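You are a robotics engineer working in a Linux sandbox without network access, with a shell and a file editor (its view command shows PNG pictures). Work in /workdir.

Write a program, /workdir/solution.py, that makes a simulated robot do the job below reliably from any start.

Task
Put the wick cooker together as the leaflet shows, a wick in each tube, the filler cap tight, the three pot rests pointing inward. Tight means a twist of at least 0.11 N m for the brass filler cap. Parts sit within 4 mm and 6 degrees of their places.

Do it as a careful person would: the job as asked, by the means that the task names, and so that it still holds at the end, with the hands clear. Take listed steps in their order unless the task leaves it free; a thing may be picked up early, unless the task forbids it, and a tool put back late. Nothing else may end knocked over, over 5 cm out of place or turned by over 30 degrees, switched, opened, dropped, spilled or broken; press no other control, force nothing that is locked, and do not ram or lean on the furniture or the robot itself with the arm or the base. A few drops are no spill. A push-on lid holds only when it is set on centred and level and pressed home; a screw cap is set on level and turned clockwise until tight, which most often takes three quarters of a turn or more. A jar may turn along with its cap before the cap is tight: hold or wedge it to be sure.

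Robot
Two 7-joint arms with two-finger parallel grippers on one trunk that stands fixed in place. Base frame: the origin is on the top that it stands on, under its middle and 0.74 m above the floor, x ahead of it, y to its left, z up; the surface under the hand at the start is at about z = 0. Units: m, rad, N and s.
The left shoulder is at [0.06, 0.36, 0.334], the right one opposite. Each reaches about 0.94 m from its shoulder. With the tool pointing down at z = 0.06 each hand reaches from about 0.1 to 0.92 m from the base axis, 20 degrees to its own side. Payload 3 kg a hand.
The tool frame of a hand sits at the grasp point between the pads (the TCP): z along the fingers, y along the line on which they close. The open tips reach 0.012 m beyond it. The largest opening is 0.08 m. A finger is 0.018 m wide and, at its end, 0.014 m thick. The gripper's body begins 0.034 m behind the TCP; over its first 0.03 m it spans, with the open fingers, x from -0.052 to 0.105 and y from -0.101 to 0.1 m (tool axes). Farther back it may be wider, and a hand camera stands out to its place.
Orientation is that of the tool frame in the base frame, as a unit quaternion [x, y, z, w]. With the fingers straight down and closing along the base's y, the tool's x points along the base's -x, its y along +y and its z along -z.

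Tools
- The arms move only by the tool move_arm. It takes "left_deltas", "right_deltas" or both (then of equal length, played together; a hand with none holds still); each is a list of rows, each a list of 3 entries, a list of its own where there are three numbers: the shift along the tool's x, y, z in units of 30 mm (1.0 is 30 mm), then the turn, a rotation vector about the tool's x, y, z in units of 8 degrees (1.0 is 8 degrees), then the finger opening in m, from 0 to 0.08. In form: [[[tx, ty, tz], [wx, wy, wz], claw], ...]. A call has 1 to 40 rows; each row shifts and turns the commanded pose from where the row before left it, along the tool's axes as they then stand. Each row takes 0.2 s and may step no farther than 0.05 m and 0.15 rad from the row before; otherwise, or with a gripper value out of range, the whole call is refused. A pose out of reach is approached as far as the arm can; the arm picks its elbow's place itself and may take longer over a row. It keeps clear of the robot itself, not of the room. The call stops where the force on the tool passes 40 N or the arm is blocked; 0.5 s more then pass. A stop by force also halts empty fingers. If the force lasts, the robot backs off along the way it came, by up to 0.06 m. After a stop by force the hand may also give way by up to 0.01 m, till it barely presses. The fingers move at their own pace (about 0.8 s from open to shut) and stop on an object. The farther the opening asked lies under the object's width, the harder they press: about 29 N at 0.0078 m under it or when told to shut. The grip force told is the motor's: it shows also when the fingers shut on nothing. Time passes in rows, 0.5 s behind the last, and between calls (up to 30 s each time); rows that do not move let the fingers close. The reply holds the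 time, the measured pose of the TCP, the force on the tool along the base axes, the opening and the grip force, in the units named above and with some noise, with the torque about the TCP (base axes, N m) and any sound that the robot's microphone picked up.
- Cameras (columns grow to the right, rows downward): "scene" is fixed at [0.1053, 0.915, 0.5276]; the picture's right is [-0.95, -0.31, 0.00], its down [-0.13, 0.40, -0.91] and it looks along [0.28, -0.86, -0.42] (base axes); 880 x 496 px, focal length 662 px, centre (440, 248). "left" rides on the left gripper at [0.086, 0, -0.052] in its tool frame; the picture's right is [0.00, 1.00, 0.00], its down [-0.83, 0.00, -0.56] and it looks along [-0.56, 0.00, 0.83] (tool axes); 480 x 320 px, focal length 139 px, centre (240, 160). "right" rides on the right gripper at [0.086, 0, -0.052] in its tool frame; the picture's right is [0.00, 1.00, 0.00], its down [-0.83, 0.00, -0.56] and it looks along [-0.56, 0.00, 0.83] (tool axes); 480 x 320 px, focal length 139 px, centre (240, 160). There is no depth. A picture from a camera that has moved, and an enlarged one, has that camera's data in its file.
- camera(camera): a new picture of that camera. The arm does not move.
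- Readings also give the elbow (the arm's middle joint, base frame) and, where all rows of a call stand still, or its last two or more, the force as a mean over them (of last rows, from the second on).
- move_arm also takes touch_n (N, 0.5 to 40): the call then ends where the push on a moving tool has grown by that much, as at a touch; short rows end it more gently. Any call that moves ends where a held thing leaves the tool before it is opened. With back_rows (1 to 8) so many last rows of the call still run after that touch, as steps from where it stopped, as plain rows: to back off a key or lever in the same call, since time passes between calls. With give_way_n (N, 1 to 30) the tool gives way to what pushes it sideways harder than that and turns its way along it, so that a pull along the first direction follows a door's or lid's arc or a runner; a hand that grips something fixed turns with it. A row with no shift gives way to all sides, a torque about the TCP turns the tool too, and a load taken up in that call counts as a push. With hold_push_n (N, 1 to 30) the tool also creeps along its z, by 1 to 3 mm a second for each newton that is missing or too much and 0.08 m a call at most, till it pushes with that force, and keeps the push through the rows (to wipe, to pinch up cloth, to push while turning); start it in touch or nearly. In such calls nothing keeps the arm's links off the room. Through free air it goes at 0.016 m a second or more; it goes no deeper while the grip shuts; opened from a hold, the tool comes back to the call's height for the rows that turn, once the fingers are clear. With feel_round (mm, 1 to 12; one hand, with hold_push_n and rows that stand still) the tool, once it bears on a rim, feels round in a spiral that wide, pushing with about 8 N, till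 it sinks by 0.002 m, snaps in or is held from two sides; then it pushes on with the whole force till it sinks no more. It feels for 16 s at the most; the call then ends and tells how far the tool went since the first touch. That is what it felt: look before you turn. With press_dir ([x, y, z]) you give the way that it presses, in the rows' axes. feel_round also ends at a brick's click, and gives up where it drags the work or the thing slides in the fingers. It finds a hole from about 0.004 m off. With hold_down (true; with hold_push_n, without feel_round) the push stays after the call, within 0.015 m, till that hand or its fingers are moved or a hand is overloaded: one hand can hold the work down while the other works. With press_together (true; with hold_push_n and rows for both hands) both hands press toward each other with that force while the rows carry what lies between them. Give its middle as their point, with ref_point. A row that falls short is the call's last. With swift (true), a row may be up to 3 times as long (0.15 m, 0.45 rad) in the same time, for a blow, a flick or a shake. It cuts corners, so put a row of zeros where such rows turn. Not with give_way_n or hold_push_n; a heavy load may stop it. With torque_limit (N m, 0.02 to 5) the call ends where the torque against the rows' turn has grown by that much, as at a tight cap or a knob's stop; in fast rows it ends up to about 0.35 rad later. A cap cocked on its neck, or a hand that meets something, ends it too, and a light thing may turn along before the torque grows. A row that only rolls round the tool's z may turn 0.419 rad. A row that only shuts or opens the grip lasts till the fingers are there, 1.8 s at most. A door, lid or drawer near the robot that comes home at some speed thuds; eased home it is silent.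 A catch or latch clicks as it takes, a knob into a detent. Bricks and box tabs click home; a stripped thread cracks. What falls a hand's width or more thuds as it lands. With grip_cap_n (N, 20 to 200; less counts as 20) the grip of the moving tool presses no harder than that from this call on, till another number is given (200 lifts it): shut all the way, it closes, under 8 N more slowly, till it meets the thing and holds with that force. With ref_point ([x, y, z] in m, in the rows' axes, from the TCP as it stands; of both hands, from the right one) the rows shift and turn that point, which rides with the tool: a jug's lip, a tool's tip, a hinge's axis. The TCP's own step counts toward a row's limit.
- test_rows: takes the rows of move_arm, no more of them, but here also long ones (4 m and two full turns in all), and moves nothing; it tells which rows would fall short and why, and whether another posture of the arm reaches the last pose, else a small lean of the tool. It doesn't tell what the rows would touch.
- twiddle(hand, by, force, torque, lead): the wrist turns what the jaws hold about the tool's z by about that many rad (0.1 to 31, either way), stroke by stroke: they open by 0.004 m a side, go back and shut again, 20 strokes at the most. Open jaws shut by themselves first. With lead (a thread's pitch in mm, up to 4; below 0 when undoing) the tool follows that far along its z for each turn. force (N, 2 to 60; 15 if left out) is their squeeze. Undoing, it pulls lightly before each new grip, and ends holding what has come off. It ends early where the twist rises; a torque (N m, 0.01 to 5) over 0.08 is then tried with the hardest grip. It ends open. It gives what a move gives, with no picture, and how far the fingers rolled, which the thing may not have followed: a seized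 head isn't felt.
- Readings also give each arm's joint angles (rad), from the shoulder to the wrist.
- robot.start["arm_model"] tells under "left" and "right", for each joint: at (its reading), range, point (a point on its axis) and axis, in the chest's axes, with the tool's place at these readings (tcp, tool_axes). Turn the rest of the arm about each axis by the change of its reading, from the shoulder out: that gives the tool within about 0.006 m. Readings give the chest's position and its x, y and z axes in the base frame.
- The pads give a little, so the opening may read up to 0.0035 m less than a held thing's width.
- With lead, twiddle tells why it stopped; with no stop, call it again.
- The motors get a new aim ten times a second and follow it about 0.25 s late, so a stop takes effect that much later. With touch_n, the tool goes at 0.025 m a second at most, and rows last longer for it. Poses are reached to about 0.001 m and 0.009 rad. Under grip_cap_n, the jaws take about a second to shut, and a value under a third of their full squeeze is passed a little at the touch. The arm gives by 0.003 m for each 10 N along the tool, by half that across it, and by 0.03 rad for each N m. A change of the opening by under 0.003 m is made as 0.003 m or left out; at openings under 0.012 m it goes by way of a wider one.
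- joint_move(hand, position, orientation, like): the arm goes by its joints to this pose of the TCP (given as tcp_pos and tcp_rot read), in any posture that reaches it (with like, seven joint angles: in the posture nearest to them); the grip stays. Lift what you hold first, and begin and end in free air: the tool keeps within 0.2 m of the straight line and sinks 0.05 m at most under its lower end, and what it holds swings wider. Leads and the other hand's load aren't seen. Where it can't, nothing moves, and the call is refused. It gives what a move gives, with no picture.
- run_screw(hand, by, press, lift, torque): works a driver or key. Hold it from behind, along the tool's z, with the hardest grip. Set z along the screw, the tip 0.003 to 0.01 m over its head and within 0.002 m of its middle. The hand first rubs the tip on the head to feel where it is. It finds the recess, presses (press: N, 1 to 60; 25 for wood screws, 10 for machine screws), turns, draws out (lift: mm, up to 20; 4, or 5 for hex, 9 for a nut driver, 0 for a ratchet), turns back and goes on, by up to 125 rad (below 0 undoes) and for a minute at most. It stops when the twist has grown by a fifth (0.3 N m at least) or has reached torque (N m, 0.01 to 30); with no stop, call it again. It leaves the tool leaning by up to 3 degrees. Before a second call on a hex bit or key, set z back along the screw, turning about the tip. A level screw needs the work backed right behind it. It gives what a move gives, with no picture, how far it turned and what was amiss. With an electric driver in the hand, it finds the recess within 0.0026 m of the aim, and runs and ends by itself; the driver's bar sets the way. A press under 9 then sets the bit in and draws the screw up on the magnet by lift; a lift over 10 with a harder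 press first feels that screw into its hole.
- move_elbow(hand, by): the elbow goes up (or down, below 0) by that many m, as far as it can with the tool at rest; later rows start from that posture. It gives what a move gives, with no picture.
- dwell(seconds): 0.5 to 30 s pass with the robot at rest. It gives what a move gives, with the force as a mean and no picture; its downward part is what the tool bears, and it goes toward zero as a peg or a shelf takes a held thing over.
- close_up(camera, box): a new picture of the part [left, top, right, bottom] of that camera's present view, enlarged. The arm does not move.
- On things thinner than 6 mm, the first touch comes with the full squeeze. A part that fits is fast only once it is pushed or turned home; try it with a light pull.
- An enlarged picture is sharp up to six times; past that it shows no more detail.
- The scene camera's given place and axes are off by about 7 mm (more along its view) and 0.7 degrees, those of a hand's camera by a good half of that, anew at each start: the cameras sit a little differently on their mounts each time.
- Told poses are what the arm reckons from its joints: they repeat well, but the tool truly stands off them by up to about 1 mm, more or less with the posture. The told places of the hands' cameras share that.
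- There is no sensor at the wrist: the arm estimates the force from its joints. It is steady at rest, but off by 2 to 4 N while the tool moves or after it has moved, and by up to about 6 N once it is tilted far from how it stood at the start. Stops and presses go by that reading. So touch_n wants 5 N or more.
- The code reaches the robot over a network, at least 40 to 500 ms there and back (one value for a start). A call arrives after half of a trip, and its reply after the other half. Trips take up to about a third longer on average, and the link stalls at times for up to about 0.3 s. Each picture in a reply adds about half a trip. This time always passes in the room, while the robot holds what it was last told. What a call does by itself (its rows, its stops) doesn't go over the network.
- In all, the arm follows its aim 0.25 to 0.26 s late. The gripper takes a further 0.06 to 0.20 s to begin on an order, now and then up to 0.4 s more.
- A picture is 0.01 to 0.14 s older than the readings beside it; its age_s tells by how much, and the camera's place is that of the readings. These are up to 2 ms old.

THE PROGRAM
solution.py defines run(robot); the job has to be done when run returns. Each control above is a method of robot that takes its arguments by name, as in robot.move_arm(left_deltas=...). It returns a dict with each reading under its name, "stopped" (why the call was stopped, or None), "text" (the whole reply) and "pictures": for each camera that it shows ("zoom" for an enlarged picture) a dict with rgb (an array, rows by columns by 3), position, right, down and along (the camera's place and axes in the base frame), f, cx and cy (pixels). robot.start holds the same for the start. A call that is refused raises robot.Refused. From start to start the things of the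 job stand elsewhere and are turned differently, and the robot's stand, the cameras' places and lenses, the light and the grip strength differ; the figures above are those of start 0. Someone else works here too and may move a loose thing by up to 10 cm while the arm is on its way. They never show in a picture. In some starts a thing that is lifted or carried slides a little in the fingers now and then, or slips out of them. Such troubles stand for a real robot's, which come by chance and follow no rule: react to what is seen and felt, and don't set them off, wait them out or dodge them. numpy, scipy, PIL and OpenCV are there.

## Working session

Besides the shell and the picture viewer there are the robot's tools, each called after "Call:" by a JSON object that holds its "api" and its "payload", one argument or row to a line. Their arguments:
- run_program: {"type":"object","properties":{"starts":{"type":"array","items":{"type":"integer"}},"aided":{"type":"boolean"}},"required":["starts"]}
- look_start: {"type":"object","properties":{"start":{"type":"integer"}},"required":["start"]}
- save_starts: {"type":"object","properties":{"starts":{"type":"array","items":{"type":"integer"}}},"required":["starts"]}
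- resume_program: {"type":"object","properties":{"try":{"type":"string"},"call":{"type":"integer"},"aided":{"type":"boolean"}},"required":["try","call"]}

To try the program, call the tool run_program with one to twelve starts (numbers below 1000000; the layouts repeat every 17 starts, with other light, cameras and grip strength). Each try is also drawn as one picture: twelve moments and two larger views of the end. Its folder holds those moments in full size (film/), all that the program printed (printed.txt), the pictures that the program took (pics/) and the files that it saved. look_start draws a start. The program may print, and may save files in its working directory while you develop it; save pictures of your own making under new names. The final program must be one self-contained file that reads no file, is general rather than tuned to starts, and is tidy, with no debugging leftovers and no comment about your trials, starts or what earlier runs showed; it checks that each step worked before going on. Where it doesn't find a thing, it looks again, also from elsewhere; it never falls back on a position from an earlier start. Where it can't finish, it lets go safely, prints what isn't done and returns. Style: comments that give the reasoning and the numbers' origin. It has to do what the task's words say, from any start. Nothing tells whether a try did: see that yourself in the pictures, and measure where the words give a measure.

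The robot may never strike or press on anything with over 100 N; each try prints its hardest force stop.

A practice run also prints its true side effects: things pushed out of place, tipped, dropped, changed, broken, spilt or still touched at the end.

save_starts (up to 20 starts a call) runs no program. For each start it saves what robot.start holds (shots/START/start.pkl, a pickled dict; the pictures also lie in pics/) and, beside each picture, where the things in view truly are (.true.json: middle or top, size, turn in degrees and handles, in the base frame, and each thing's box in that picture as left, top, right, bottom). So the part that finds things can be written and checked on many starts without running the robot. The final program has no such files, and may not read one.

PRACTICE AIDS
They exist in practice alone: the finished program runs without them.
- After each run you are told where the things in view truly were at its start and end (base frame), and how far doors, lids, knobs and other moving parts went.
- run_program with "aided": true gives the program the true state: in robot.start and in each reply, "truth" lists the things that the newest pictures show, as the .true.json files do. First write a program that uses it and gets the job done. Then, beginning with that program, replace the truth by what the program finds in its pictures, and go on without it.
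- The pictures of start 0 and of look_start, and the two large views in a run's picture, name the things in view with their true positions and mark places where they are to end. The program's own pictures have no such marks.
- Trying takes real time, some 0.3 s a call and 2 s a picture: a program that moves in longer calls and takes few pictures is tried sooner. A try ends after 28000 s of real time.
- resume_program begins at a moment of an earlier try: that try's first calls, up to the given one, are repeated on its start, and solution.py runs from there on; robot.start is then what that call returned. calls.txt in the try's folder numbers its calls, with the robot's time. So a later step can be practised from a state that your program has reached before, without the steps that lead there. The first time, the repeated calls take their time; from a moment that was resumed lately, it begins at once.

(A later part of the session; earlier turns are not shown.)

```bash
cd /workdir; cat src/a_head.py src/b_arm.py
```

```text
"""Puts the wick cooker together."""
from collections import namedtuple
from contextlib import contextmanager, suppress
from itertools import product

import cv2
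import numpy as np
from scipy.optimize import least_squares
from scipy.spatial.transform import Rotation

UP = np.array([0., 0., 1.])
OPEN = .08


class Trouble(Exception):
    """A step went wrong in a way that a new look and another attempt may mend."""


class Stop(Trouble):
    """The robot ended a move early."""


class Slip(Trouble):
    """What the fingers held has left them."""


class Refusal(Trouble):
    """The robot would not begin a move."""


# ----------------------------------------------------------------------------------------------
# Geometry
# ----------------------------------------------------------------------------------------------
def unit(v):
    return v / np.maximum(np.linalg.norm(v, axis=-1, keepdims=True), 1e-12)


def ramp(value, zero, one):
    return np.clip((value - zero) / (one - zero), 0, 1)


def wrap(angle):
    return (angle + np.pi) % (2 * np.pi) - np.pi


def turn(rotvec):
    return Rotation.from_rotvec(rotvec).as_matrix()


def rotvec_of(matrix):
    return Rotation.from_matrix(matrix).as_rotvec()


def swing(axis):
    """The rotation vector of the shortest turn from straight up to this axis."""
    side = np.cross(UP, axis)
    return unit(side) * np.arctan2(np.linalg.norm(side), axis[2])


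def heading(angle):
    return np.stack([np.cos(angle), np.sin(angle), np.zeros_like(angle)], -1)


def circle(radius, count=48):
    return radius * heading(np.linspace(0, 2 * np.pi, count, endpoint=False))


def around(pose, radius, low, high):
    """Points on the two rims of a cylinder."""
    return pose(np.r_[circle(radius, 12) + low * UP, circle(radius, 12) + high * UP])


def tool_rotation(yaw, lean=0.):
    """Fingers down with the camera looking towards `yaw`; a lean swings the fingers that way too."""
    return turn(UP * yaw) @ turn([0., -lean, 0.]) @ np.diag([-1., 1., -1.])


class Pose:
    """A place and three axes; called with points, it takes them from its own frame to the outer one."""

    def __init__(self, p=(0., 0., 0.), R=np.eye(3)):
        self.p, self.R = np.array(p, float), np.array(R, float)

    def __call__(self, points):
        return np.asarray(points) @ self.R.T + self.p

    def __matmul__(self, other):
        return Pose(self(other.p), self.R @ other.R)

    def inverse(self):
        return Pose(-self.p @ self.R, self.R.T)

    def shifted(self, by):
        return Pose(self.p + by, self.R)
# ----------------------------------------------------------------------------------------------
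# Arms
# ----------------------------------------------------------------------------------------------
TOUCH = 6.  # N: just above what the force estimate errs by while the arm moves
# Balls that stand for an arm: 3 across the shoulder, 2 in the upper arm, 2 across the elbow, 3 in the
# forearm, 3 in the plate on its inner side, 1 in the wrist.
ARM_RADII = np.repeat([.062, .065, .065, .065, .052, .062], [3, 2, 2, 3, 3, 1])


class Arm:
    """One arm: its kinematics, and moves to poses in the base frame.

    Rows count from the commanded pose, which the robot does not tell, so it is tracked here (`aim`).
    """

    def __init__(self, robot, side):
        self.robot, self.side = robot, side
        start = robot.start
        model = {key: np.array(value) for key, value in start['arm_model'][side].items()}
        chest = Pose(start['chest position'], np.array(start['chest axes']).T)
        self.model_joints, self.limits = model['at'], model['range']
        self.pivots, self.axes = chest(model['point']), unit(model['axis'] @ chest.R.T)
        self.model_tool = chest @ Pose(model['tcp'], Rotation.from_matrix(model['tool_axes'].T).as_matrix())
        self.read(start)
        self.aim = self.tool
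        self.jaw = min(self.width, OPEN)
        self.load, self.hold = None, None  # the part in the fingers, and its pose in the tool frame
        self.source, self.grip = None, 0.  # where that part stood, and what the jaws read on it
        self.mount = np.zeros(6)  # the camera's true shift and turn against its told place
        self.cast = np.zeros(3)
        self.eye = self.tool.inverse() @ camera_pose(start['pictures'][side])
        self.lens = View(start['pictures'][side], self)

    def read(self, reply):
        self.tool = Pose(reply[self.side + '_tcp_pos'], Rotation.from_quat(reply[self.side + '_tcp_rot']).as_matrix())
        self.width = reply[self.side + '_grip_width']
        self.joints = np.array(reply[self.side + '_joint angles'])

    def chain(self, joints):
        """For rows of joint angles: a point on each joint's axis, the axes, and the tool's place and axes."""
        R, shift = np.tile(np.eye(3), (len(joints), 1, 1)), np.zeros((len(joints), 3))
        pivots, axes = [], []
        for j in range(7):
            pivots.append(R @ self.pivots[j] + shift)
            axes.append(R @ self.axes[j])
            step = turn(axes[j] * (joints[:, j, None] - self.model_joints[j]))
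            R, shift = step @ R, np.einsum('nij,nj->ni', step, shift - pivots[j]) + pivots[j]
        return np.stack(pivots, 1), np.stack(axes, 1), R @ self.model_tool.p + shift, R @ self.model_tool.R

    def postures(self, poses):
        """Joint angles for these tool poses, and the room (rad) that they leave; below 0 is out of reach.

        A weak spring holds the third and fifth joints near 0, so that the elbow stands upright; only
        where the forearm would pass the trunk's mast, at the origin, is the elbow swung away from it.
        """
        goal_p, goal_R = np.array([pose.p for pose in poses]), np.array([pose.R for pose in poses])
        reach = goal_p - .2 * goal_R[:, :, 2] - self.pivots[0]
        joints = np.tile([0., 0., 0., 2.2, 0., 1.1, 0.], (len(poses), 1))
        joints[:, 0] = np.arctan2(reach[:, 1], reach[:, 0]) * self.axes[0, 2]
        way, mast = unit(reach * [1, 1, 0]), -self.pivots[0] * [1, 1, 0]
        aside = np.cross(way, mast)[:, 2]
        relaxed = np.zeros_like(joints)
        relaxed[:, 2] = np.sign(aside * self.axes[2, 2]) * ramp(np.abs(aside), .19, .09) * (way @ mast > 0)
        for step, stiffness in enumerate(np.geomspace(1e-2, 1e-6, 16)):
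            pivots, axes, p, R = self.chain(joints)
            miss = np.c_[goal_p - p, .3 * rotvec_of(goal_R @ R.transpose(0, 2, 1))]
            if step == 0:
                joints[:, 6] += np.einsum('ni,ni->n', miss[:, 3:] / .3, axes[:, 6])
                continue
            J = np.concatenate([np.cross(axes, p[:, None] - pivots), .3 * axes], 2)
            spring = stiffness * np.array([0, 0, 8, 0, 1, 0, 0])
            change = np.linalg.solve(J @ J.transpose(0, 2, 1) + np.diag(spring + stiffness / 4),
                                     J @ miss[:, :, None] + (spring * (relaxed - joints))[:, :, None])[:, :, 0]
            joints += change / np.maximum(1, np.abs(change).max(1, keepdims=True) / .5)
        middle = self.limits[6].mean()
        joints[:, 6] = middle + wrap(joints[:, 6] - middle)
        room = np.minimum(joints - self.limits[:, 0], self.limits[:, 1] - joints).min(1)
        # Keep off the stretched elbow and the twisted forearm, where small moves need large turns.
        room = np.minimum.reduce([room, joints[:, 3] - .7, 1.5 - np.abs(joints[:, 4]), 1.5 - np.abs(joints[:, 2])])
        return joints, np.where(np.linalg.norm(miss, axis=1) < .001, room, -1.)

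    def poses(self, joints):
        return [Pose(p, R) for p, R in zip(*self.chain(joints)[2:])]

    def links(self, joints):
        """For rows of joint angles, the middles of balls (see ARM_RADII) that stand for the arm."""
        pivots, axes = self.chain(joints)[:2]
        mirror = self.axes[0, 2]

        def along(joint, *distances):
            return pivots[:, joint, None] + np.array(distances)[:, None] * axes[:, joint, None]

        upper_arm = along(2, -.18 * mirror, -.06 * mirror)
        forearm = along(4, *mirror * np.array([-.36, -.27, -.18]))
        plate = along(4, *mirror * np.array([-.16, -.08, 0])) + .08 * mirror * axes[:, 5, None]
        return np.concatenate([along(1, -.07, 0, .07), upper_arm, along(3, -.055, .055), forearm, plate, along(4, 0)], 1)

    def call(self, control, **arguments):
        try:
            reply = getattr(self.robot, control)(**arguments)
        except self.robot.Refused as refusal:
            raise Refusal('the %s arm refused a move (%s)' % (self.side, refusal)) from None
        if self.side + '_tcp_pos' in reply:
            self.read(reply)
        if self.load and self.width < self.grip - .002:
            self.aim = self.tool
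            self.load.pose, self.load.lost, self.load = self.tool @ self.hold, True, None
            raise Slip('a part slipped out of the %s hand' % self.side)
        return reply

    def take(self, part, hold, source):
        self.load, self.hold, self.source, self.grip = part, hold, source, self.width

    def arrive(self, reply, pose, gain):
        miss, twist = self.tool.p - pose.p, rotvec_of(pose.R.T @ self.tool.R)
        if reply['stopped'] or np.linalg.norm(miss) > .005 or np.linalg.norm(twist) > .04:
            self.aim = self.tool
            raise Stop('the %s arm stopped (%s)' % (self.side, reply['stopped'] or 'it fell short'))
        self.aim = Pose(pose.p + gain * miss, pose.R @ turn(gain * twist))

    def swing_to(self, pose, joints):
        """Travel through free air by the joints, since long ways in rows let the elbow wander off.

        Joint moves keep a wider berth round the trunk than rows do; there, rows trace the same way.
        """
        try:
            reply = self.call('joint_move', hand=self.side, position=pose.p.tolist(), like=joints.tolist(),
                              orientation=Rotation.from_matrix(pose.R).as_quat().tolist())
        except Refusal:
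            shares = (1 - np.cos(np.linspace(0, np.pi, 41)[1:-1, None])) / 2
            poses = self.poses(self.joints + shares * (joints - self.joints)) + [pose]
            if 'every row is in reach' not in self.call('test_rows', **self.rows(poses))['text']:
                raise
            reply = self.call('move_arm', **self.rows(poses))
        self.arrive(reply, pose, 0.)

    def rows(self, poses):
        steps = [before.inverse() @ after for before, after in zip([self.aim] + poses, poses)]
        return {self.side + '_deltas': [[(step.p / .03).tolist(), (rotvec_of(step.R) / np.radians(8)).tolist(),
                                         float(self.jaw)] for step in steps]}

    def go(self, pose, step=.02, **options):
        """Move in a straight line, `step` metres a row."""
        first, spin = self.aim, rotvec_of(self.aim.R.T @ pose.R)
        length = np.linalg.norm(pose.p - first.p)

        def on_the_way(share):
            return Pose(first.p + share * (pose.p - first.p), first.R @ turn(share * spin))

        steps = np.ones(int(np.ceil(max(length / step, np.linalg.norm(spin) / .1, 1))))
        if len(steps) > 1:
            steps = np.r_[.4, steps, .4]  # a gentle start and end
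        poses = [on_the_way(share) for share in np.cumsum(steps) / steps.sum()]
        try:
            for part in (poses[index:index + 40] for index in range(0, len(poses), 40)):
                # Joint friction leaves a random miss of up to 1 mm; only a lasting one is a drift of the aim.
                self.arrive(self.call('move_arm', **self.rows(part), **options), part[-1], .3 if length > .02 else 0.)
        except Stop:
            if 'touch_n' in options and length > 0:  # a touch leaves the aim on the line, level with the tool
                self.aim = on_the_way(np.dot(self.tool.p - first.p, pose.p - first.p) / length**2)
            raise

    def probe(self, pose):
        """Go slowly until something is touched; returns how much of the way was left."""
        with suppress(Stop):
            self.go(pose, .005, touch_n=TOUCH)
        return np.linalg.norm(self.tool.p - pose.p)

    def feel_round(self):
        """Let the robot feel in a small spiral for the hole whose rim the load bears on."""
        self.call('move_arm', **self.rows([self.aim] * 2), hold_push_n=TOUCH, feel_round=3,
                  press_dir=(-UP @ self.aim.R).tolist())
        self.aim = self.tool

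    def twiddle(self, angle, torque):
        """Turn a screw cap on by one stroke; returns how far the fingers rolled and whether the torque was reached."""
        reply = self.call('twiddle', hand=self.side, by=float(angle), force=15, torque=torque, lead=1.5)
        self.aim = self.tool
        if reply['stopped'] and 'twist' not in reply['stopped']:
            raise Stop('the %s arm stopped (%s)' % (self.side, reply['stopped']))
        return reply['fingers rolled'], bool(reply['stopped'])

    def set_jaw(self, opening):
        self.jaw = opening
        self.go(self.aim)
        return self.width

    def picture(self, points=None):
        """A view from where the hand is, enlarged as far as these points allow."""
        size, share = np.array(self.lens.logs.shape[1::-1]), 1.
        if points is not None:
            at = self.lens.pixels(self.lens.tool(self.tool.inverse()(points)))
            at = np.clip(at, 0, size)
            share = max((np.ptp(at, axis=0) / size).max(), 1 / 6)  # past six times there is no more detail
        if share < .95:
            span = np.ceil(share * size).astype(int)
            corner = np.clip((at.min(0) + at.max(0) - span) / 2, 0, size - span).astype(int)
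            picture = self.robot.close_up(camera=self.side, box=np.r_[corner, corner + span].tolist())['pictures']['zoom']
        else:
            picture = self.robot.camera(camera=self.side)['pictures'][self.side]
        view = View(picture, self)
        self.tool = view.tool
        return view
```

```bash
cd /workdir; cat src/c_parts.py src/d_see.py
```

```text
# ----------------------------------------------------------------------------------------------
# The kit. Sizes are in metres, measured in close-up pictures. A part's frame has its origin in
# the middle of its foot and z along its axis; a rest's x points along its arm, the tank's x at
# its filler neck.
# ----------------------------------------------------------------------------------------------
class Shape:
    """A part as the edges that a camera sees of it, and as points that a hand has to keep off."""

    def __init__(self, height, radius):
        self.height, self.radius = height, radius
        self.flat, self.girth = radius, 2 * radius  # lying on its side: the height of its axis, and its width
        self.creases = np.zeros((0, 13))  # point, direction, the two faces' normals, always visible
        self.barrels = []
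        self.screens = []  # cylinders that block the sight: middle, radius, low, high, hollow
        self.skin = np.zeros((0, 3))

    def crease(self, points, along, first_face, second_face, marked):
        """Add edge points. A marked edge shows against the part itself, any other only in outline."""
        columns = np.broadcast_arrays(points, along, first_face, second_face)
        self.creases = np.vstack([self.creases, np.c_[np.hstack(columns), np.full(len(points), marked)]])

    def ring(self, radius, z, face=UP, marked=True, at=(0., 0., 0.)):
        out = heading(np.linspace(0, 2 * np.pi, int(16 + 900 * radius), endpoint=False))
        self.crease(at + radius * out + z * UP, np.cross(UP, out), face, out, marked)
        return self

    def line(self, first, last, first_face=UP, second_face=UP, marked=True, pitch=.003):
        count = int(np.linalg.norm(last - first) / pitch) + 2
        shares = np.linspace(0, 1, count + 2)[1:-1, None]
        self.crease(first + shares * (last - first), unit(last - first), first_face, second_face, marked)

    def loop(self, pose, half_x, half_y, pitch=.003):
        corners = pose(np.array([[1, 1, 0], [-1, 1, 0], [-1, -1, 0], [1, -1, 0]]) * [half_x, half_y, 0])
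        for first, last in zip(corners, np.roll(corners, 1, 0)):
            self.line(first, last, pitch=pitch)

    def drum(self, radius, low, high, marked=False, hollow=False):
        """A cylinder, with `marked` for its top edge."""
        self.barrels.append((radius, low, high))
        self.screens.append((np.zeros(3), radius, low, high, hollow))
        return self.ring(radius, high, UP, marked).ring(radius, low, -UP, False).bulk(radius, low, high)

    def bulk(self, radius, low, high, at=(0., 0., 0.)):
        """Points on a cylinder's wall, close enough together that no finger passes between them."""
        around = radius * heading(np.linspace(0, 2 * np.pi, int(6 + 1200 * radius), endpoint=False))
        levels = np.linspace(high, low, int((high - low) / .012) + 1)
        self.skin = np.vstack([self.skin] + [at + around + z * UP for z in levels])
        return self

    def edges(self, eye):
        """Points on the edges that show from `eye`, and the edges' directions."""
        point, along, first, second = np.split(self.creases[:, :12], 4, axis=1)
        facing = np.array([np.sum(face * (eye - point), 1) > 0 for face in (first, second)])
        shown = np.where(self.creases[:, 12] > 0, facing.any(0), facing[0] != facing[1])
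        points, directions = [point[shown]], [along[shown]]
        for radius, low, high in self.barrels:
            if np.hypot(*eye[:2]) > 1.2 * radius:
                levels = np.linspace(low, high, int((high - low) / .003) + 3)[1:-1, None] * UP
                for side in (1, -1):
                    grazing = np.arctan2(eye[1], eye[0]) + side * np.arccos(radius / np.hypot(*eye[:2]))
                    points.append(radius * heading(grazing) + levels)
                    directions.append(np.tile(UP, (len(levels), 1)))
        return np.vstack(points), np.vstack(directions)

    def hides(self, points, eye):
        """Which points the part hides from the eye, all in its own frame."""
        ray = eye - points
        rise = np.where(np.abs(ray[..., 2]) < 1e-9, 1e-9, ray[..., 2])
        hidden = np.zeros(rise.shape, bool)
        for middle, radius, low, high, hollow in self.screens:
            start, flat = (points - middle)[..., :2], ray[..., :2]
            # The stretch of each ray that lies between the cylinder's foot and top.
            first, last = np.clip(np.sort([(z - points[..., 2]) / rise for z in (low, high)], 0), .015, 1)
            nearest = np.clip(-np.sum(start * flat, -1) / (np.sum(flat**2, -1) + 1e-12), first, last)
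            inside = [np.linalg.norm(start + t[..., None] * flat, axis=-1) < radius for t in (nearest, first, last)]
            hidden |= (last > first) & inside[0] & ~(hollow & inside[1] & inside[2])
        return hidden


def sleeve_shape(inner, outer, height):
    return Shape(height, outer).drum(outer, 0, height, marked=True, hollow=True).ring(inner, height)


def rest_shape():
    """A flat iron angle, 5 mm thick: a leg 12 mm wide and a tapering arm."""
    shape = Shape(.128, .04)
    shape.flat, shape.girth = .0025, .012
    corners = np.array([[-6, 0, 0], [6, 0, 0], [6, 0, 110], [40, 0, 116], [40, 0, 128], [-6, 0, 128]]) / 1000
    ends, half = np.roll(corners, -1, 0), np.array([0, .0025, 0])
    outs = unit(np.cross(half, ends - corners))
    for first, last, out, out_before in zip(corners, ends, outs, np.roll(outs, 1, 0)):
        for side in (half, -half):
            shape.line(first + side, last + side, unit(side), out, marked=False)
        shape.line(first - half, first + half, out, out_before, marked=False, pitch=.001)
    shape.skin = np.vstack([shape.creases[::2, :3], corners])
    shape.screens = [(np.array([x, 0, 0]), .006, .112 * (x > 0), .128, False) for x in (0, .012, .023, .034)]
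    return shape


BOARD_TOP, BOARD_HALF = .008, np.array([.15, .36])
TANK_TOP, PLATE_TOP, TUBE_TOP, SOCKET_TOP, NECK_TOP = .055, .065, .108, .085, .0695
TUBE_BORE = .00525
NECK = np.array([.087, 0., 0.])
TUBES = .038 * heading(np.radians([30, 90, 150, 210, 270, 330]))
SOCKETS = [Pose(.085 * heading(angle), turn(UP * (angle + np.pi))) for angle in np.radians([60, 180, 300])]


def tank_shape():
    shape = Shape(TUBE_TOP, .106).ring(.007, NECK_TOP, at=NECK).bulk(.01, NECK_TOP, NECK_TOP, NECK)
    for tube in TUBES:
        shape.ring(TUBE_BORE, TUBE_TOP, at=tube).ring(.0075, TUBE_TOP, at=tube).bulk(.0075, PLATE_TOP, TUBE_TOP, tube)
    shape.screens = [(tube, .0075, PLATE_TOP, TUBE_TOP, False) for tube in TUBES]
    shape.screens.append((np.zeros(3), .102, 0, TANK_TOP, False))
    for socket in SOCKETS:
        shape.loop(socket.shifted(SOCKET_TOP * UP), .0073, .0038)
        shape.loop(socket.shifted(SOCKET_TOP * UP), .0095, .006)
        shape.bulk(.01, TANK_TOP, SOCKET_TOP, socket.p)
    shape.ring(.0625, .0625, marked=False).ring(.0625, TANK_TOP, -UP, marked=False)
    shape.ring(.1018, TANK_TOP).ring(.1065, .004, -UP, marked=False)
    for radius in np.arange(.102, 0, -.016):
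        shape.bulk(radius, *2 * [TANK_TOP if radius > .0625 else PLATE_TOP + .009 * (radius < .025)])
    return shape.bulk(.106, 0, .048)


def board_shape():
    shape = Shape(BOARD_TOP, .39)
    shape.loop(Pose(BOARD_TOP * UP), *BOARD_HALF, pitch=.012)
    return shape


SHAPES = {
    'board': board_shape(),
    'tank': tank_shape(),
    'cap': Shape(.016, .0134).drum(.0133, .0008, .0158, marked=True).bulk(.006, .016, .016),
    'wick': Shape(.066, .0045).drum(.0045, .0015, .0647).ring(.003, .066, marked=False),
    'narrow': sleeve_shape(.0264, .0289, .0845),
    'wide': sleeve_shape(.0472, .0495, .0845),
    'shield': sleeve_shape(.064, .0663, .092),
    'spreader': Shape(.026, .03).drum(.03, .0097, .0115).drum(.007, .014, .026, marked=True).bulk(.018, .0115, .0115),
    'rest': rest_shape(),
}
FALLS_AS = {'wick': 'cotton', 'narrow': 'iron', 'rest': 'iron'}  # the parts that are taller than wide, and their colours


class Part:
    """A thing of the job, and where it was last seen."""

    def __init__(self, kind, pose):
        self.kind, self.shape, self.pose = kind, SHAPES[kind], pose
        self.seat = None  # its pose in the tank's frame, once it is mounted
        self.lost = False  # whether it has fallen or been moved since

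    def lies(self):
        return self.kind in FALLS_AS and abs(self.pose.R[2, 2]) < .9

    def middle(self):
        return self.pose(self.shape.height / 2 * UP)

    def skin(self):
        return self.pose(self.shape.skin)

    def sketch(self):
        return self.skin()[::len(self.shape.skin) // 20 + 1]

    def hides(self, points, eye):
        own = self.pose.inverse()
        return self.shape.hides(own(points), own(eye))
# ----------------------------------------------------------------------------------------------
# Seeing
# ----------------------------------------------------------------------------------------------
def camera_pose(picture):
    axes = np.array([picture['right'], picture['down'], picture['along']]).T
    return Pose(picture['position'], Rotation.from_matrix(axes).as_matrix())


class View:
    """A picture of a hand's camera, with what is needed to look up points of the room in it."""

    def __init__(self, picture, arm):
        self.arm, self.opening = arm, arm.width
        # The camera's axes are told more finely than the tool's. Its place, though, lies up to 1 mm off
        # what the tool's readings imply, and those are what the arm is steered by.
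        self.tool = Pose(arm.tool.p, camera_pose(picture).R @ arm.eye.R.T)
        self.told = self.tool @ arm.eye
        self.f, self.centre = picture['f'], np.array([picture['cx'], picture['cy']]) - .5
        # In logarithms a colour cast or a shadow is a mere offset; the 6 keeps the grain of black in bounds.
        self.logs = cv2.GaussianBlur(np.log(picture['rgb'].astype(np.float32) + 6), (0, 0), .6)

    def camera(self, mount=None):
        mount = self.arm.mount if mount is None else mount
        return self.told @ Pose(mount[:3], turn(mount[3:]))

    def pixels(self, points, mount=None):
        local = self.camera(mount).inverse()(points)
        return self.centre + self.f * local[..., :2] / np.maximum(local[..., 2:], .005)

    def sample(self, points):
        at = self.pixels(points).astype(np.float32)
        return cv2.remap(self.logs, at, None, cv2.INTER_LINEAR, borderMode=cv2.BORDER_REPLICATE)

    def shows(self, points):
        """Which points lie in the picture and not behind the fingers or the palm."""
        at = self.pixels(points)
        shown = np.all((at > 2) & (at < np.array(self.logs.shape[1::-1]) - 3), -1)
        eye = self.tool.inverse()(self.camera().p)
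        ray = self.tool.inverse()(points) - eye
        for x in (.01, 0., -.01):  # the fingers' front, middle and back
            share = (x - eye[0]) / np.minimum(ray[..., 0], -1e-6)
            side, z = np.abs(eye[1] + share * ray[..., 1]) - self.opening / 2, eye[2] + share * ray[..., 2]
            above_pad = np.maximum(-.007 - z, 0)
            finger = (z < .0135) & (side > .2 * above_pad - .001) & (side < .016 + .6 * above_pad)
            shown &= ~((share < 1.1) & (finger | (z < -.031)))
        return shown

    def edge_offsets(self, points, along, reach):
        """Search across each model edge: the way searched, how far along it an edge lies, and its contrast."""
        ray = points - self.camera().p
        across = unit(np.cross(along, ray))
        pixel = np.median(ray @ self.camera().R[:, 2]) / self.f
        reach = max(reach, 2.5 * pixel)
        step = max(pixel / 2, reach / 16)
        offsets = step * np.arange(-int(reach / step) - 3, int(reach / step) + 4)
        strip = points[:, None] + offsets[:, None] * across[:, None]
        profile = sum(np.exp(self.sample(strip + k * min(2 * pixel, .0007) * along[:, None])) for k in (-1, 0, 1))
        profile /= profile.mean(1, keepdims=True)  # logarithms would pull a blurred edge to its dark side
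        contrast = np.linalg.norm(profile[:, 4:] + profile[:, 3:-1] - profile[:, 1:-3] - profile[:, :-4], axis=2) / 2
        before, here, after, offsets = contrast[:, :-2], contrast[:, 1:-1], contrast[:, 2:], offsets[3:-3]
        merit = (here >= np.maximum(before, after)) * np.sqrt(here) * np.exp(-1.5 * (offsets / reach)**2)
        best = np.arange(len(points)), merit.argmax(1)
        before, here, after = before[best], here[best], after[best]
        vertex = np.clip(.5 * (after - before) / np.maximum(2 * here - before - after, 1e-6), -.5, .5)
        return across, offsets[best[1]] + step * vertex, here * (merit[best] > 0), pixel


class Fit:
    """Draws a part's outline onto the edges in some views.

    `slack` is how far the part's pose may be off: three shifts and three turns in `frame`. Edges that
    `others` hide are left out. `support` is the share of the outline that the pictures bear out.
    """

    def __init__(self, part, views, slack, frame=None, others=()):
        self.part, self.views, self.slack = part, views, np.maximum(slack, 1e-7)
        self.frame = frame or Pose(part.middle())
        self.others = [other for other in others if other is not part]
        self.change, self.support = np.zeros(6), 0.

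    def pose(self, change=None):
        change = self.change if change is None else change
        return self.frame @ Pose(change[:3], turn(change[3:])) @ self.frame.inverse() @ self.part.pose

    def outline(self, view, pose):
        eye = view.camera().p
        points, along = self.part.shape.edges(pose.inverse()(eye))
        used = view.shows(pose(points))
        for other in self.others:
            used &= ~other.hides(pose(points), eye)
        return view, points[used], along[used]

    def descend(self, change, reach):
        """Follow the nearest edges from this start, looking ever less far; keep the result if it is the best."""
        borne = []
        for scale in np.geomspace(reach, .0007, 4):
            outlines = [self.outline(view, self.pose(change)) for view in self.views]
            for _ in range(2):
                pose, borne = self.pose(change), []
                normal, pull = np.diag(self.slack**-2.), -change * self.slack**-2.
                for view, points, along in (outline for outline in outlines if len(outline[1]) > 8):
                    across, offset, contrast, pixel = view.edge_offsets(pose(points), along @ pose.R.T, scale)
                    spread = max(scale / 3, pixel * .7)
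                    # Grain gives contrasts up to .03; neighbouring points err alike, hence the 2 in the weight.
                    found = ramp(contrast, .03, .1)
                    weight = found / (1 + (offset / spread)**2)**2 / (2 * spread)**2
                    J = np.c_[across @ self.frame.R, np.cross(pose(points) - self.frame(change[:3]), across) @ self.frame.R]
                    normal, pull = normal + J.T @ (J * weight[:, None]), pull + J.T @ (weight * offset)
                    borne.append(found * (np.abs(offset) < max(.0005, pixel)))
                change = change + np.linalg.solve(normal, pull)
        support = np.concatenate(borne).mean() if borne else 0.
        if support > self.support + .01:
            self.change, self.support = change, support
        return self

    def search(self, reach=.004):
        """Try starts all over the slack, then hop by a wall's thickness: a rim has two edges to mistake."""
        def hop(steps, reach, enough):
            best = self.change
            for step in steps:
                if self.support < enough and np.abs(step * [1, 1, 1, .05, .05, .05]).max() > .002:
                    self.descend(best + step, reach)
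            return best is not self.change

        axes, wall = np.r_[np.eye(6), -np.eye(6)], np.r_[np.minimum(self.slack[:3], .0023), np.zeros(3)]
        self.descend(np.zeros(6), reach)
        hop(1.5 * axes * self.slack, reach, .87)
        hop(np.random.default_rng(0).normal(size=(16, 6)) * self.slack - self.change, reach, .75)
        while hop(axes * wall, .0015, .87):
            pass
        return self


def tint(view, logs):
    """Red and blue against green, and lightness against the board, with the camera's cast taken out."""
    red, green, blue = np.moveaxis(logs - view.arm.cast, -1, 0)
    return red - green, blue - green, green


# What the things measure as (red, blue, light): board (-.3, .33, 0), bench (0, -.11, .5), enamel
# (-.5, -.2, any), brass (.22, -.9, any), cotton (0, 0, .5), iron (0, 0, -.5), or (-.2, .25, -.9) where it mirrors the board.
BOARD_LOGS = np.array([-.3, 0., .33])
COLOURS = {
    'blue': lambda red, blue, light: ramp(blue - red, .35, .5),
    'green': lambda red, blue, light: ramp(-red, .08, .18) * ramp(blue, .08, -.02),
    'brass': lambda red, blue, light: ramp(-blue - red, .3, .5) * ramp(red, -.08, .05),
    'cotton': lambda red, blue, light: ramp(light, -.1, .15) * ramp(np.abs(red), .22, .12) * ramp(blue, -.1, -.05),
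    'iron': lambda red, blue, light: ramp(light + .7 * (np.abs(red) + np.abs(blue)), .05, -.2) * ramp(blue, -.15, -.05),
}


def colour_cast(view):
    """The camera's cast and brightness, from the board, which is by far the largest blue thing."""
    blueness = view.logs[..., 2] - view.logs[..., 0]
    blue = (blueness > .4) & (view.logs[..., 2] - view.logs[..., 1] > .12)
    if blue.mean() < .01:
        raise Trouble('the blue board is not in sight')
    return np.median(view.logs[blue], 0) - BOARD_LOGS


class Chart:
    """The views redrawn as seen from straight above, level by level, where they agree on what is there."""

    def __init__(self, views, middle, half, pitch=.002):
        self.views, self.pitch = views, pitch
        xs, ys = (np.arange(m - h, m + h, pitch) for m, h in zip(middle, np.broadcast_to(half, 2)))
        self.grid = np.stack(np.meshgrid(xs, ys, [0.], indexing='ij'), -1)[:, :, 0]
        self.levels = {}

    def level(self, z):
        z = round(z, 3)
        if z not in self.levels:
            points = self.grid + z * UP
            self.levels[z] = [(view, view.sample(points), view.shows(points)) for view in self.views]
        return self.levels[z]

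    def mean(self, z, measure):
        total = sum(measure(view, logs) * shown for view, logs, shown in self.level(z))
        return total / np.maximum(sum(shown for _, _, shown in self.level(z)), min(1.5, len(self.views)))

    def colour(self, name, z):
        return self.mean(z, lambda view, logs: COLOURS[name](*tint(view, logs))).astype(np.float32)

    def grain(self, z):
        """Edges as complex numbers of twice their normal's angle, so that their sign drops out."""
        def measure(view, logs):
            slope = cv2.Sobel(logs, -1, 0, 1) + 1j * cv2.Sobel(logs, -1, 1, 0)
            square = (slope**2).sum(2)
            return square / (np.abs(square) + .6)
        return self.mean(z, measure)

    def gather(self, image, offsets, weights=1.):
        """The mean of the image over these offsets from every place."""
        cells = np.round(np.asarray(offsets)[:, :2] / self.pitch).astype(int)
        size = np.abs(cells).max()
        kernel = np.zeros((2 * size + 1, 2 * size + 1), np.float32)
        np.add.at(kernel, tuple((cells + size).T), weights / len(cells))
        return cv2.filter2D(image.astype(np.float32), -1, kernel, borderType=cv2.BORDER_CONSTANT)

    def peaks(self, score, least, apart, count):
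        """The cells of the best scores, at least `apart` from each other."""
        score = score.copy()
        for _ in range(count):
            cell = np.unravel_index(score.argmax(), score.shape)
            if score[cell] < least:
                return
            yield cell
            score[np.linalg.norm(self.grid - self.grid[cell], axis=2) < apart] = -1
```

```bash
cd /workdir; cat src/e_find.py
```

```text
# ----------------------------------------------------------------------------------------------
# Finding things
# ----------------------------------------------------------------------------------------------
def disc(radius):
    return np.r_[circle(radius, 16), circle(radius / 2, 8)]


def blob_score(chart, colour, levels, inside, outside):
    """How well a patch of this colour stands out at these heights. Squaring favours what all views agree on."""
    images = [chart.colour(colour, z)**2 for z in levels]
    return np.mean([chart.gather(image, inside) - chart.gather(image, outside) for image in images], 0)


def rim_score(chart, radius, z):
    """How much of a circle of this radius is drawn by edges that run along it."""
    grain, around = chart.grain(z), circle(radius, 120)
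    twice = np.exp(2j * np.arctan2(around[:, 1], around[:, 0]))
    score = chart.gather(grain.real, around, twice.real) + chart.gather(grain.imag, around, twice.imag)
    return cv2.GaussianBlur(score, (0, 0), .002 / chart.pitch)


def guesses(kind, chart, count, base=BOARD_TOP):
    """Rough poses for a thing of this kind that stands at the height `base`, the likeliest first."""
    shape = SHAPES[kind]
    top, yaws, least = base + shape.height, np.zeros(1), .6
    if kind == 'board':
        yaws, least = np.radians(np.arange(-20, 21, 2)), .3
        border = shape.creases[:, :3]
        scores = [blob_score(chart, 'blue', [BOARD_TOP], (border * [.9, .96, 0]) @ spin.T, (border * [1.1, 1.04, 0]) @ spin.T)
                  for spin in turn(yaws[:, None] * UP)]
    elif kind == 'tank':
        least = .2
        scores = [blob_score(chart, 'green', [BOARD_TOP + TANK_TOP], np.r_[circle(.098), circle(.072)],
                             np.r_[circle(.106), circle(.058)])]
    elif kind == 'cap':
        scores, least = [blob_score(chart, 'brass', [top - .004], disc(.009), circle(.021))], .45
    elif kind == 'spreader':
        scores = [blob_score(chart, 'iron', [base + .01], disc(.023), circle(.038))]
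    elif kind == 'wick':
        scores = [blob_score(chart, 'cotton', top - np.array([.003, .013, .023]), disc(.003), circle(.009))]
    elif kind == 'rest':
        yaws, least = np.radians(np.arange(0, 360, 10)), .35
        leg = blob_score(chart, 'iron', top - np.array([.03, .05, .07]), disc(.003), circle(.014))
        arm = np.arange(0, .04, .002)[:, None] * [1, 0, 0]
        flanks = np.r_[arm + [0, .01, 0], arm - [0, .01, 0], [[.05, 0, 0]] * 8, [[-.016, 0, 0]] * 8]
        scores = [(leg + blob_score(chart, 'iron', [top - .004], arm @ spin.T, flanks @ spin.T)) / 2
                  for spin in turn(yaws[:, None] * UP)]
    else:
        least = .4
        scores = [np.max([rim_score(chart, shape.radius - .0013, top + z) for z in (-.008, -.002, .004)], 0)]
    scores = np.array(scores)
    for cell in chart.peaks(scores.max(0), least, .025, count):
        yaw = yaws[scores[:, cell[0], cell[1]].argmax()]
        yield Part(kind, Pose(chart.grid[cell] + base * UP * (kind != 'board'), turn(UP * yaw)))


def lying_guesses(kind, chart, count):
    """Rough poses of a thing that lies on its side, on the bench or on top of something."""
    shape = SHAPES[kind]
    along = np.linspace(.004, shape.height - .004, 24)[:, None] * UP
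    if kind == 'rest':
        arm = np.linspace([.008, 0, .122], [.038, 0, .122], 12)
        inside = np.r_[along, arm]
        outside = np.r_[along - [.012, 0, 0], along[:-4] + [.012, 0, 0], arm + .012 * UP, arm - .016 * UP]
    else:
        inside = np.vstack([along + [x * shape.radius, 0, 0] for x in (-.4, .4)])
        outside = np.vstack([along + [x * (shape.radius + .005), 0, 0] for x in (-1, 1)]
                            + [[[0, 0, -.007], [0, 0, shape.height + .007]]] * 8)
    middle = shape.height / 2 * UP
    offsets = np.r_[inside, outside] - middle
    weights = np.r_[np.full(len(inside), 1 / len(inside)), np.full(len(outside), -1 / len(outside))]
    # It lies level at any height, or is propped up with either end on the board; a rest on either face.
    postures = [(0, z) for z in np.arange(0, .08, .008)]
    postures += [(slope, BOARD_TOP + middle[2] * abs(np.sin(slope))) for slope in (.3, .55, .8, -.3, -.55, -.8)]
    sides, yaws = ((1, -1), np.arange(0, 360, 9)) if kind == 'rest' else ((1,), np.arange(0, 180, 9))
    poses = [Pose((shape.flat + z) * UP, turn(UP * yaw) @ turn([slope + side * np.pi / 2, 0, 0]))
             for (slope, z), yaw, side in product(postures, np.radians(yaws), sides)]
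    images = [chart.colour(FALLS_AS[kind], shape.flat + z)**2 for z in np.arange(0, .12, .008)]
    score, best = np.zeros(chart.grid.shape[:2]), np.zeros(chart.grid.shape[:2], int)
    for index, pose in enumerate(poses):
        points = pose(offsets)
        levels = np.clip(np.round((points[:, 2] - shape.flat) / .008).astype(int), 0, len(images) - 1)
        match = sum(chart.gather(images[level], points[on], weights[on] * on.sum())
                    for level in set(levels) for on in [levels == level])
        score, best = np.maximum(score, match), np.where(match > score, index, best)
    for cell in chart.peaks(score, .3, .025, count):
        yield Part(kind, poses[best[cell]].shifted(chart.grid[cell]) @ Pose(-middle))


# How far (rad) a thing leans when it stands across the board's edge, or in its holder.
LEAN = {'cap': .3, 'spreader': .17, 'narrow': .14, 'wide': .1, 'shield': .07, 'wick': .02, 'rest': .04}


def locate_lying(part, views, others, ground, reach):
    """Fit a fallen part, both as lying flat on the ground and as propped up somehow."""
    shape, rest = part.shape, part.kind == 'rest'
    middle, axes = part.middle(), turn(UP * np.arctan2(part.pose.R[1, 2], part.pose.R[0, 2]))
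    free = Fit(part, views, [.004, .004, .006, .5 * rest, .15, .08], Pose(middle, axes), others).search(reach)
    middle[2] = ground(middle) + shape.flat
    if free.pose()(shape.height / 2 * UP)[2] > middle[2] + .015:
        return free
    R = turn(-swing(part.pose.R @ unit(UP @ part.pose.R * [not rest, 1, 0]))) @ part.pose.R
    flat = Part(part.kind, Pose(middle, R) @ Pose(-shape.height / 2 * UP))
    flat = Fit(flat, views, [.004, .004, .0005, 0, 0, .08], others=others).search(reach)
    return flat if flat.support > free.support - .08 else free


def locate(part, views, others, ground, reach=.005):
    """Fit a loose part near its rough pose. A standing one is tilted about the feature that it was found by."""
    kind, others = part.kind, [other for other in others if other is not part]
    if part.lies():
        return locate_lying(part, views, others, ground, reach)
    pivot = (.01 if kind == 'spreader' else part.shape.height) * UP
    slack = [.004, .004, .003, LEAN[kind], LEAN[kind], .08 * (kind == 'rest')]
    free = Fit(part, views, slack, Pose(part.pose(pivot)), others).search(reach)
    found, at = free.pose(), free.pose()(pivot)
    # A small tilt or rise is hard to tell from none, and none is far more likely. Only a rest leans in its holder.
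    R, turns = (found.R, [LEAN[kind]] * 3) if kind == 'rest' else (np.eye(3), [0] * 3)
    height = ground(at) + pivot[2] * R[2, 2]
    if R[:, 2] @ found.R[:, 2] < np.cos(.15) or abs(height - at[2]) > .015:
        return free
    level = Part(kind, Pose(np.r_[at[:2], height], R) @ Pose(-pivot))
    level = Fit(level, views, [.002, .002, .0005] + turns, others=others).search(.003)
    return level if level.support > free.support - .08 else free


def strip_end(view, inside, beyond):
    """The point between these two at which an evenly coloured strip ends, if it shows an end."""
    line = np.linspace(inside, beyond, int(np.linalg.norm(view.pixels(inside) - view.pixels(beyond))) + 10)
    aside = unit(np.cross(beyond - inside, inside - view.camera().p))
    light = cv2.blur(np.exp(view.sample(line + np.linspace(-.001, .001, 5)[:, None, None] * aside)), (3, 5))[2]
    change = np.linalg.norm(np.log(light[6:] / light[:-6]), axis=1) * view.shows(line[6:])
    marked = change > .11 + 2 * change[:len(change) // 5].mean()  # more than the strip's own grain and sheen
    first = np.argmax(marked)
    steepest = np.linalg.norm(light[6:] - light[:-6], axis=1)[first:first + 7].argmax()
    return line[3 + first + steepest] if marked.any() else None


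def rest_ends(rest, eye):
    """Seen edge on, a rest shows only two ends: that of its top and that of its leg. Each with a way across it."""
    side = np.sign(rest.pose.inverse()(eye)[0])
    ends = ([.017 - .023 * side, 0, .128], [-.014 * side, 0, 0]), ([.006 * side, 0, 0], [0, 0, -.025])
    return [(rest.pose(end), rest.pose.R @ way) for end, way in ends]


def rest_by_ends(rest, views, slack, frame):
    """How a rest hangs in its own plane, from a view of each of its two ends."""
    eye = views[0].camera().p
    normal, pull = np.diag(np.array(slack)**-2.), np.zeros(6)
    for view, (end, way) in zip(views, rest_ends(rest, eye)):
        seen = strip_end(view, end - way, end + way)
        if seen is not None:
            across = unit(np.cross(rest.pose.R[:, 1], seen - eye)) / .0003  # about a pixel
            row = np.r_[across @ frame.R, np.cross(end - frame.p, across) @ frame.R]
            normal, pull = normal + np.outer(row, row), pull + row * (across @ (seen - end))
    return Fit(rest, views, slack, frame).pose(np.linalg.solve(normal, pull))


def tube_mouth(view, near):
    """The middle of the dark hole at `near`: it ends where the light is halfway up to that of the brass rim."""
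    rays, radii = circle(1, 24), np.arange(.001, .009, .00005)
    for _ in range(5):
        light = np.exp(view.sample(near + radii[:, None] * rays[:, None])[..., 0])
        rim = radii[(light > (light.max(1) + light.min(1))[:, None] / 2).argmax(1)]
        near = near + 1.6 * np.mean(rim[:, None] * rays, 0)
    return near if rim.std() < .0004 and .0035 < rim.mean() < .0062 else None  # blur makes a hole look smaller


def sight_tubes(view, middle):
    """Where the empty tubes' mouths seem to lie, to a camera that may stand a centimetre off."""
    def glint(view, logs):
        return COLOURS['brass'](*tint(view, logs)) * ramp(tint(view, logs)[2], -1, 0)

    chart = Chart([view], middle, .09, .001)
    brass = chart.mean(middle[2] + TUBE_TOP, glint)
    rings = cv2.dilate(chart.gather(brass, circle(.0064)) - chart.gather(brass, circle(.003)), np.ones((5, 5)))
    rings = cv2.blur(rings, (3, 3))
    stars = [TUBES @ turn(UP * angle).T for angle in np.radians(np.arange(0, 60, 1.5))]
    scores = np.array([chart.gather(rings, star) for star in stars])
    for cell in chart.peaks(scores.max(0), .1, 1, 1):
        star = chart.grid[cell] + stars[scores.argmax(0)[cell]] + (middle[2] + TUBE_TOP) * UP
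        mouths = [tube_mouth(view, near) for near in star]
        return np.array([mouth for mouth in mouths if mouth is not None])
    return np.zeros((0, 3))


def solve_mount(views, middle):
    """The camera's shift and turn on its mount that make all views agree on the tubes, and the tank's pose."""
    seen = [(view, sight_tubes(view, middle)) for view in views]
    seen = [(view, mouths) for view, mouths in seen if len(mouths) == 6]
    if len(seen) < 4:
        raise Trouble('the tubes could not be made out')
    spoke = seen[0][1][0] - seen[0][1].mean(0)
    first = Pose(middle, turn(UP * (np.arctan2(spoke[1], spoke[0]) - np.pi / 6)))
    sightings = []
    for view, mouths in seen:
        order = np.argmax(TUBES @ first.R.T @ (mouths - mouths.mean(0)).T, 1)
        sightings.append((view, view.pixels(mouths[order])))

    def placed(x):
        return Pose(first.p + x[6:9], first.R @ turn(UP * x[9]))

    def misses(x):
        mouths = placed(x)(TUBES + TUBE_TOP * UP)
        off = [(view.pixels(mouths, x[:6]) - pixels) * .15 / view.f / .0002 for view, pixels in sightings]
        return np.r_[np.ravel(off), x[:3] / .01, x[3:6] / .02, x[8] / .002]

    result = least_squares(misses, np.zeros(10), x_scale=.001)
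    if result.fun[:-7].std() > 2:
        raise Trouble('the views of the tubes do not agree')
    return result.x[:6], placed(result.x)


def turn_tank(tank, views, others=()):
    """Fit the tank whichever way it is turned: brass shows at its neck, with the cap on or off."""
    chart = Chart(views, tank.pose.p, .12)
    brass = chart.colour('brass', BOARD_TOP + NECK_TOP)
    brass = chart.gather(brass, np.r_[circle(.008), circle(.01)]) - chart.gather(brass, circle(.02))
    spokes = chart.grid - tank.pose.p
    fits = []
    for cell in chart.peaks(brass * (np.abs(np.linalg.norm(spokes[..., :2], axis=2) - NECK[0]) < .008), .12, .03, 3):
        turned = Part('tank', Pose(tank.pose.p, turn(UP * np.arctan2(spokes[cell][1], spokes[cell][0]))))
        # A fit that is a third of a turn off matches all but the neck, so the brass counts too.
        fits.append((Fit(turned, views, [.003, .003, .0005, 0, 0, .03], others=others).search(), brass[cell]))
    return max(fits, key=lambda pair: pair[0].support + .3 * pair[1], default=[None])[0]
```

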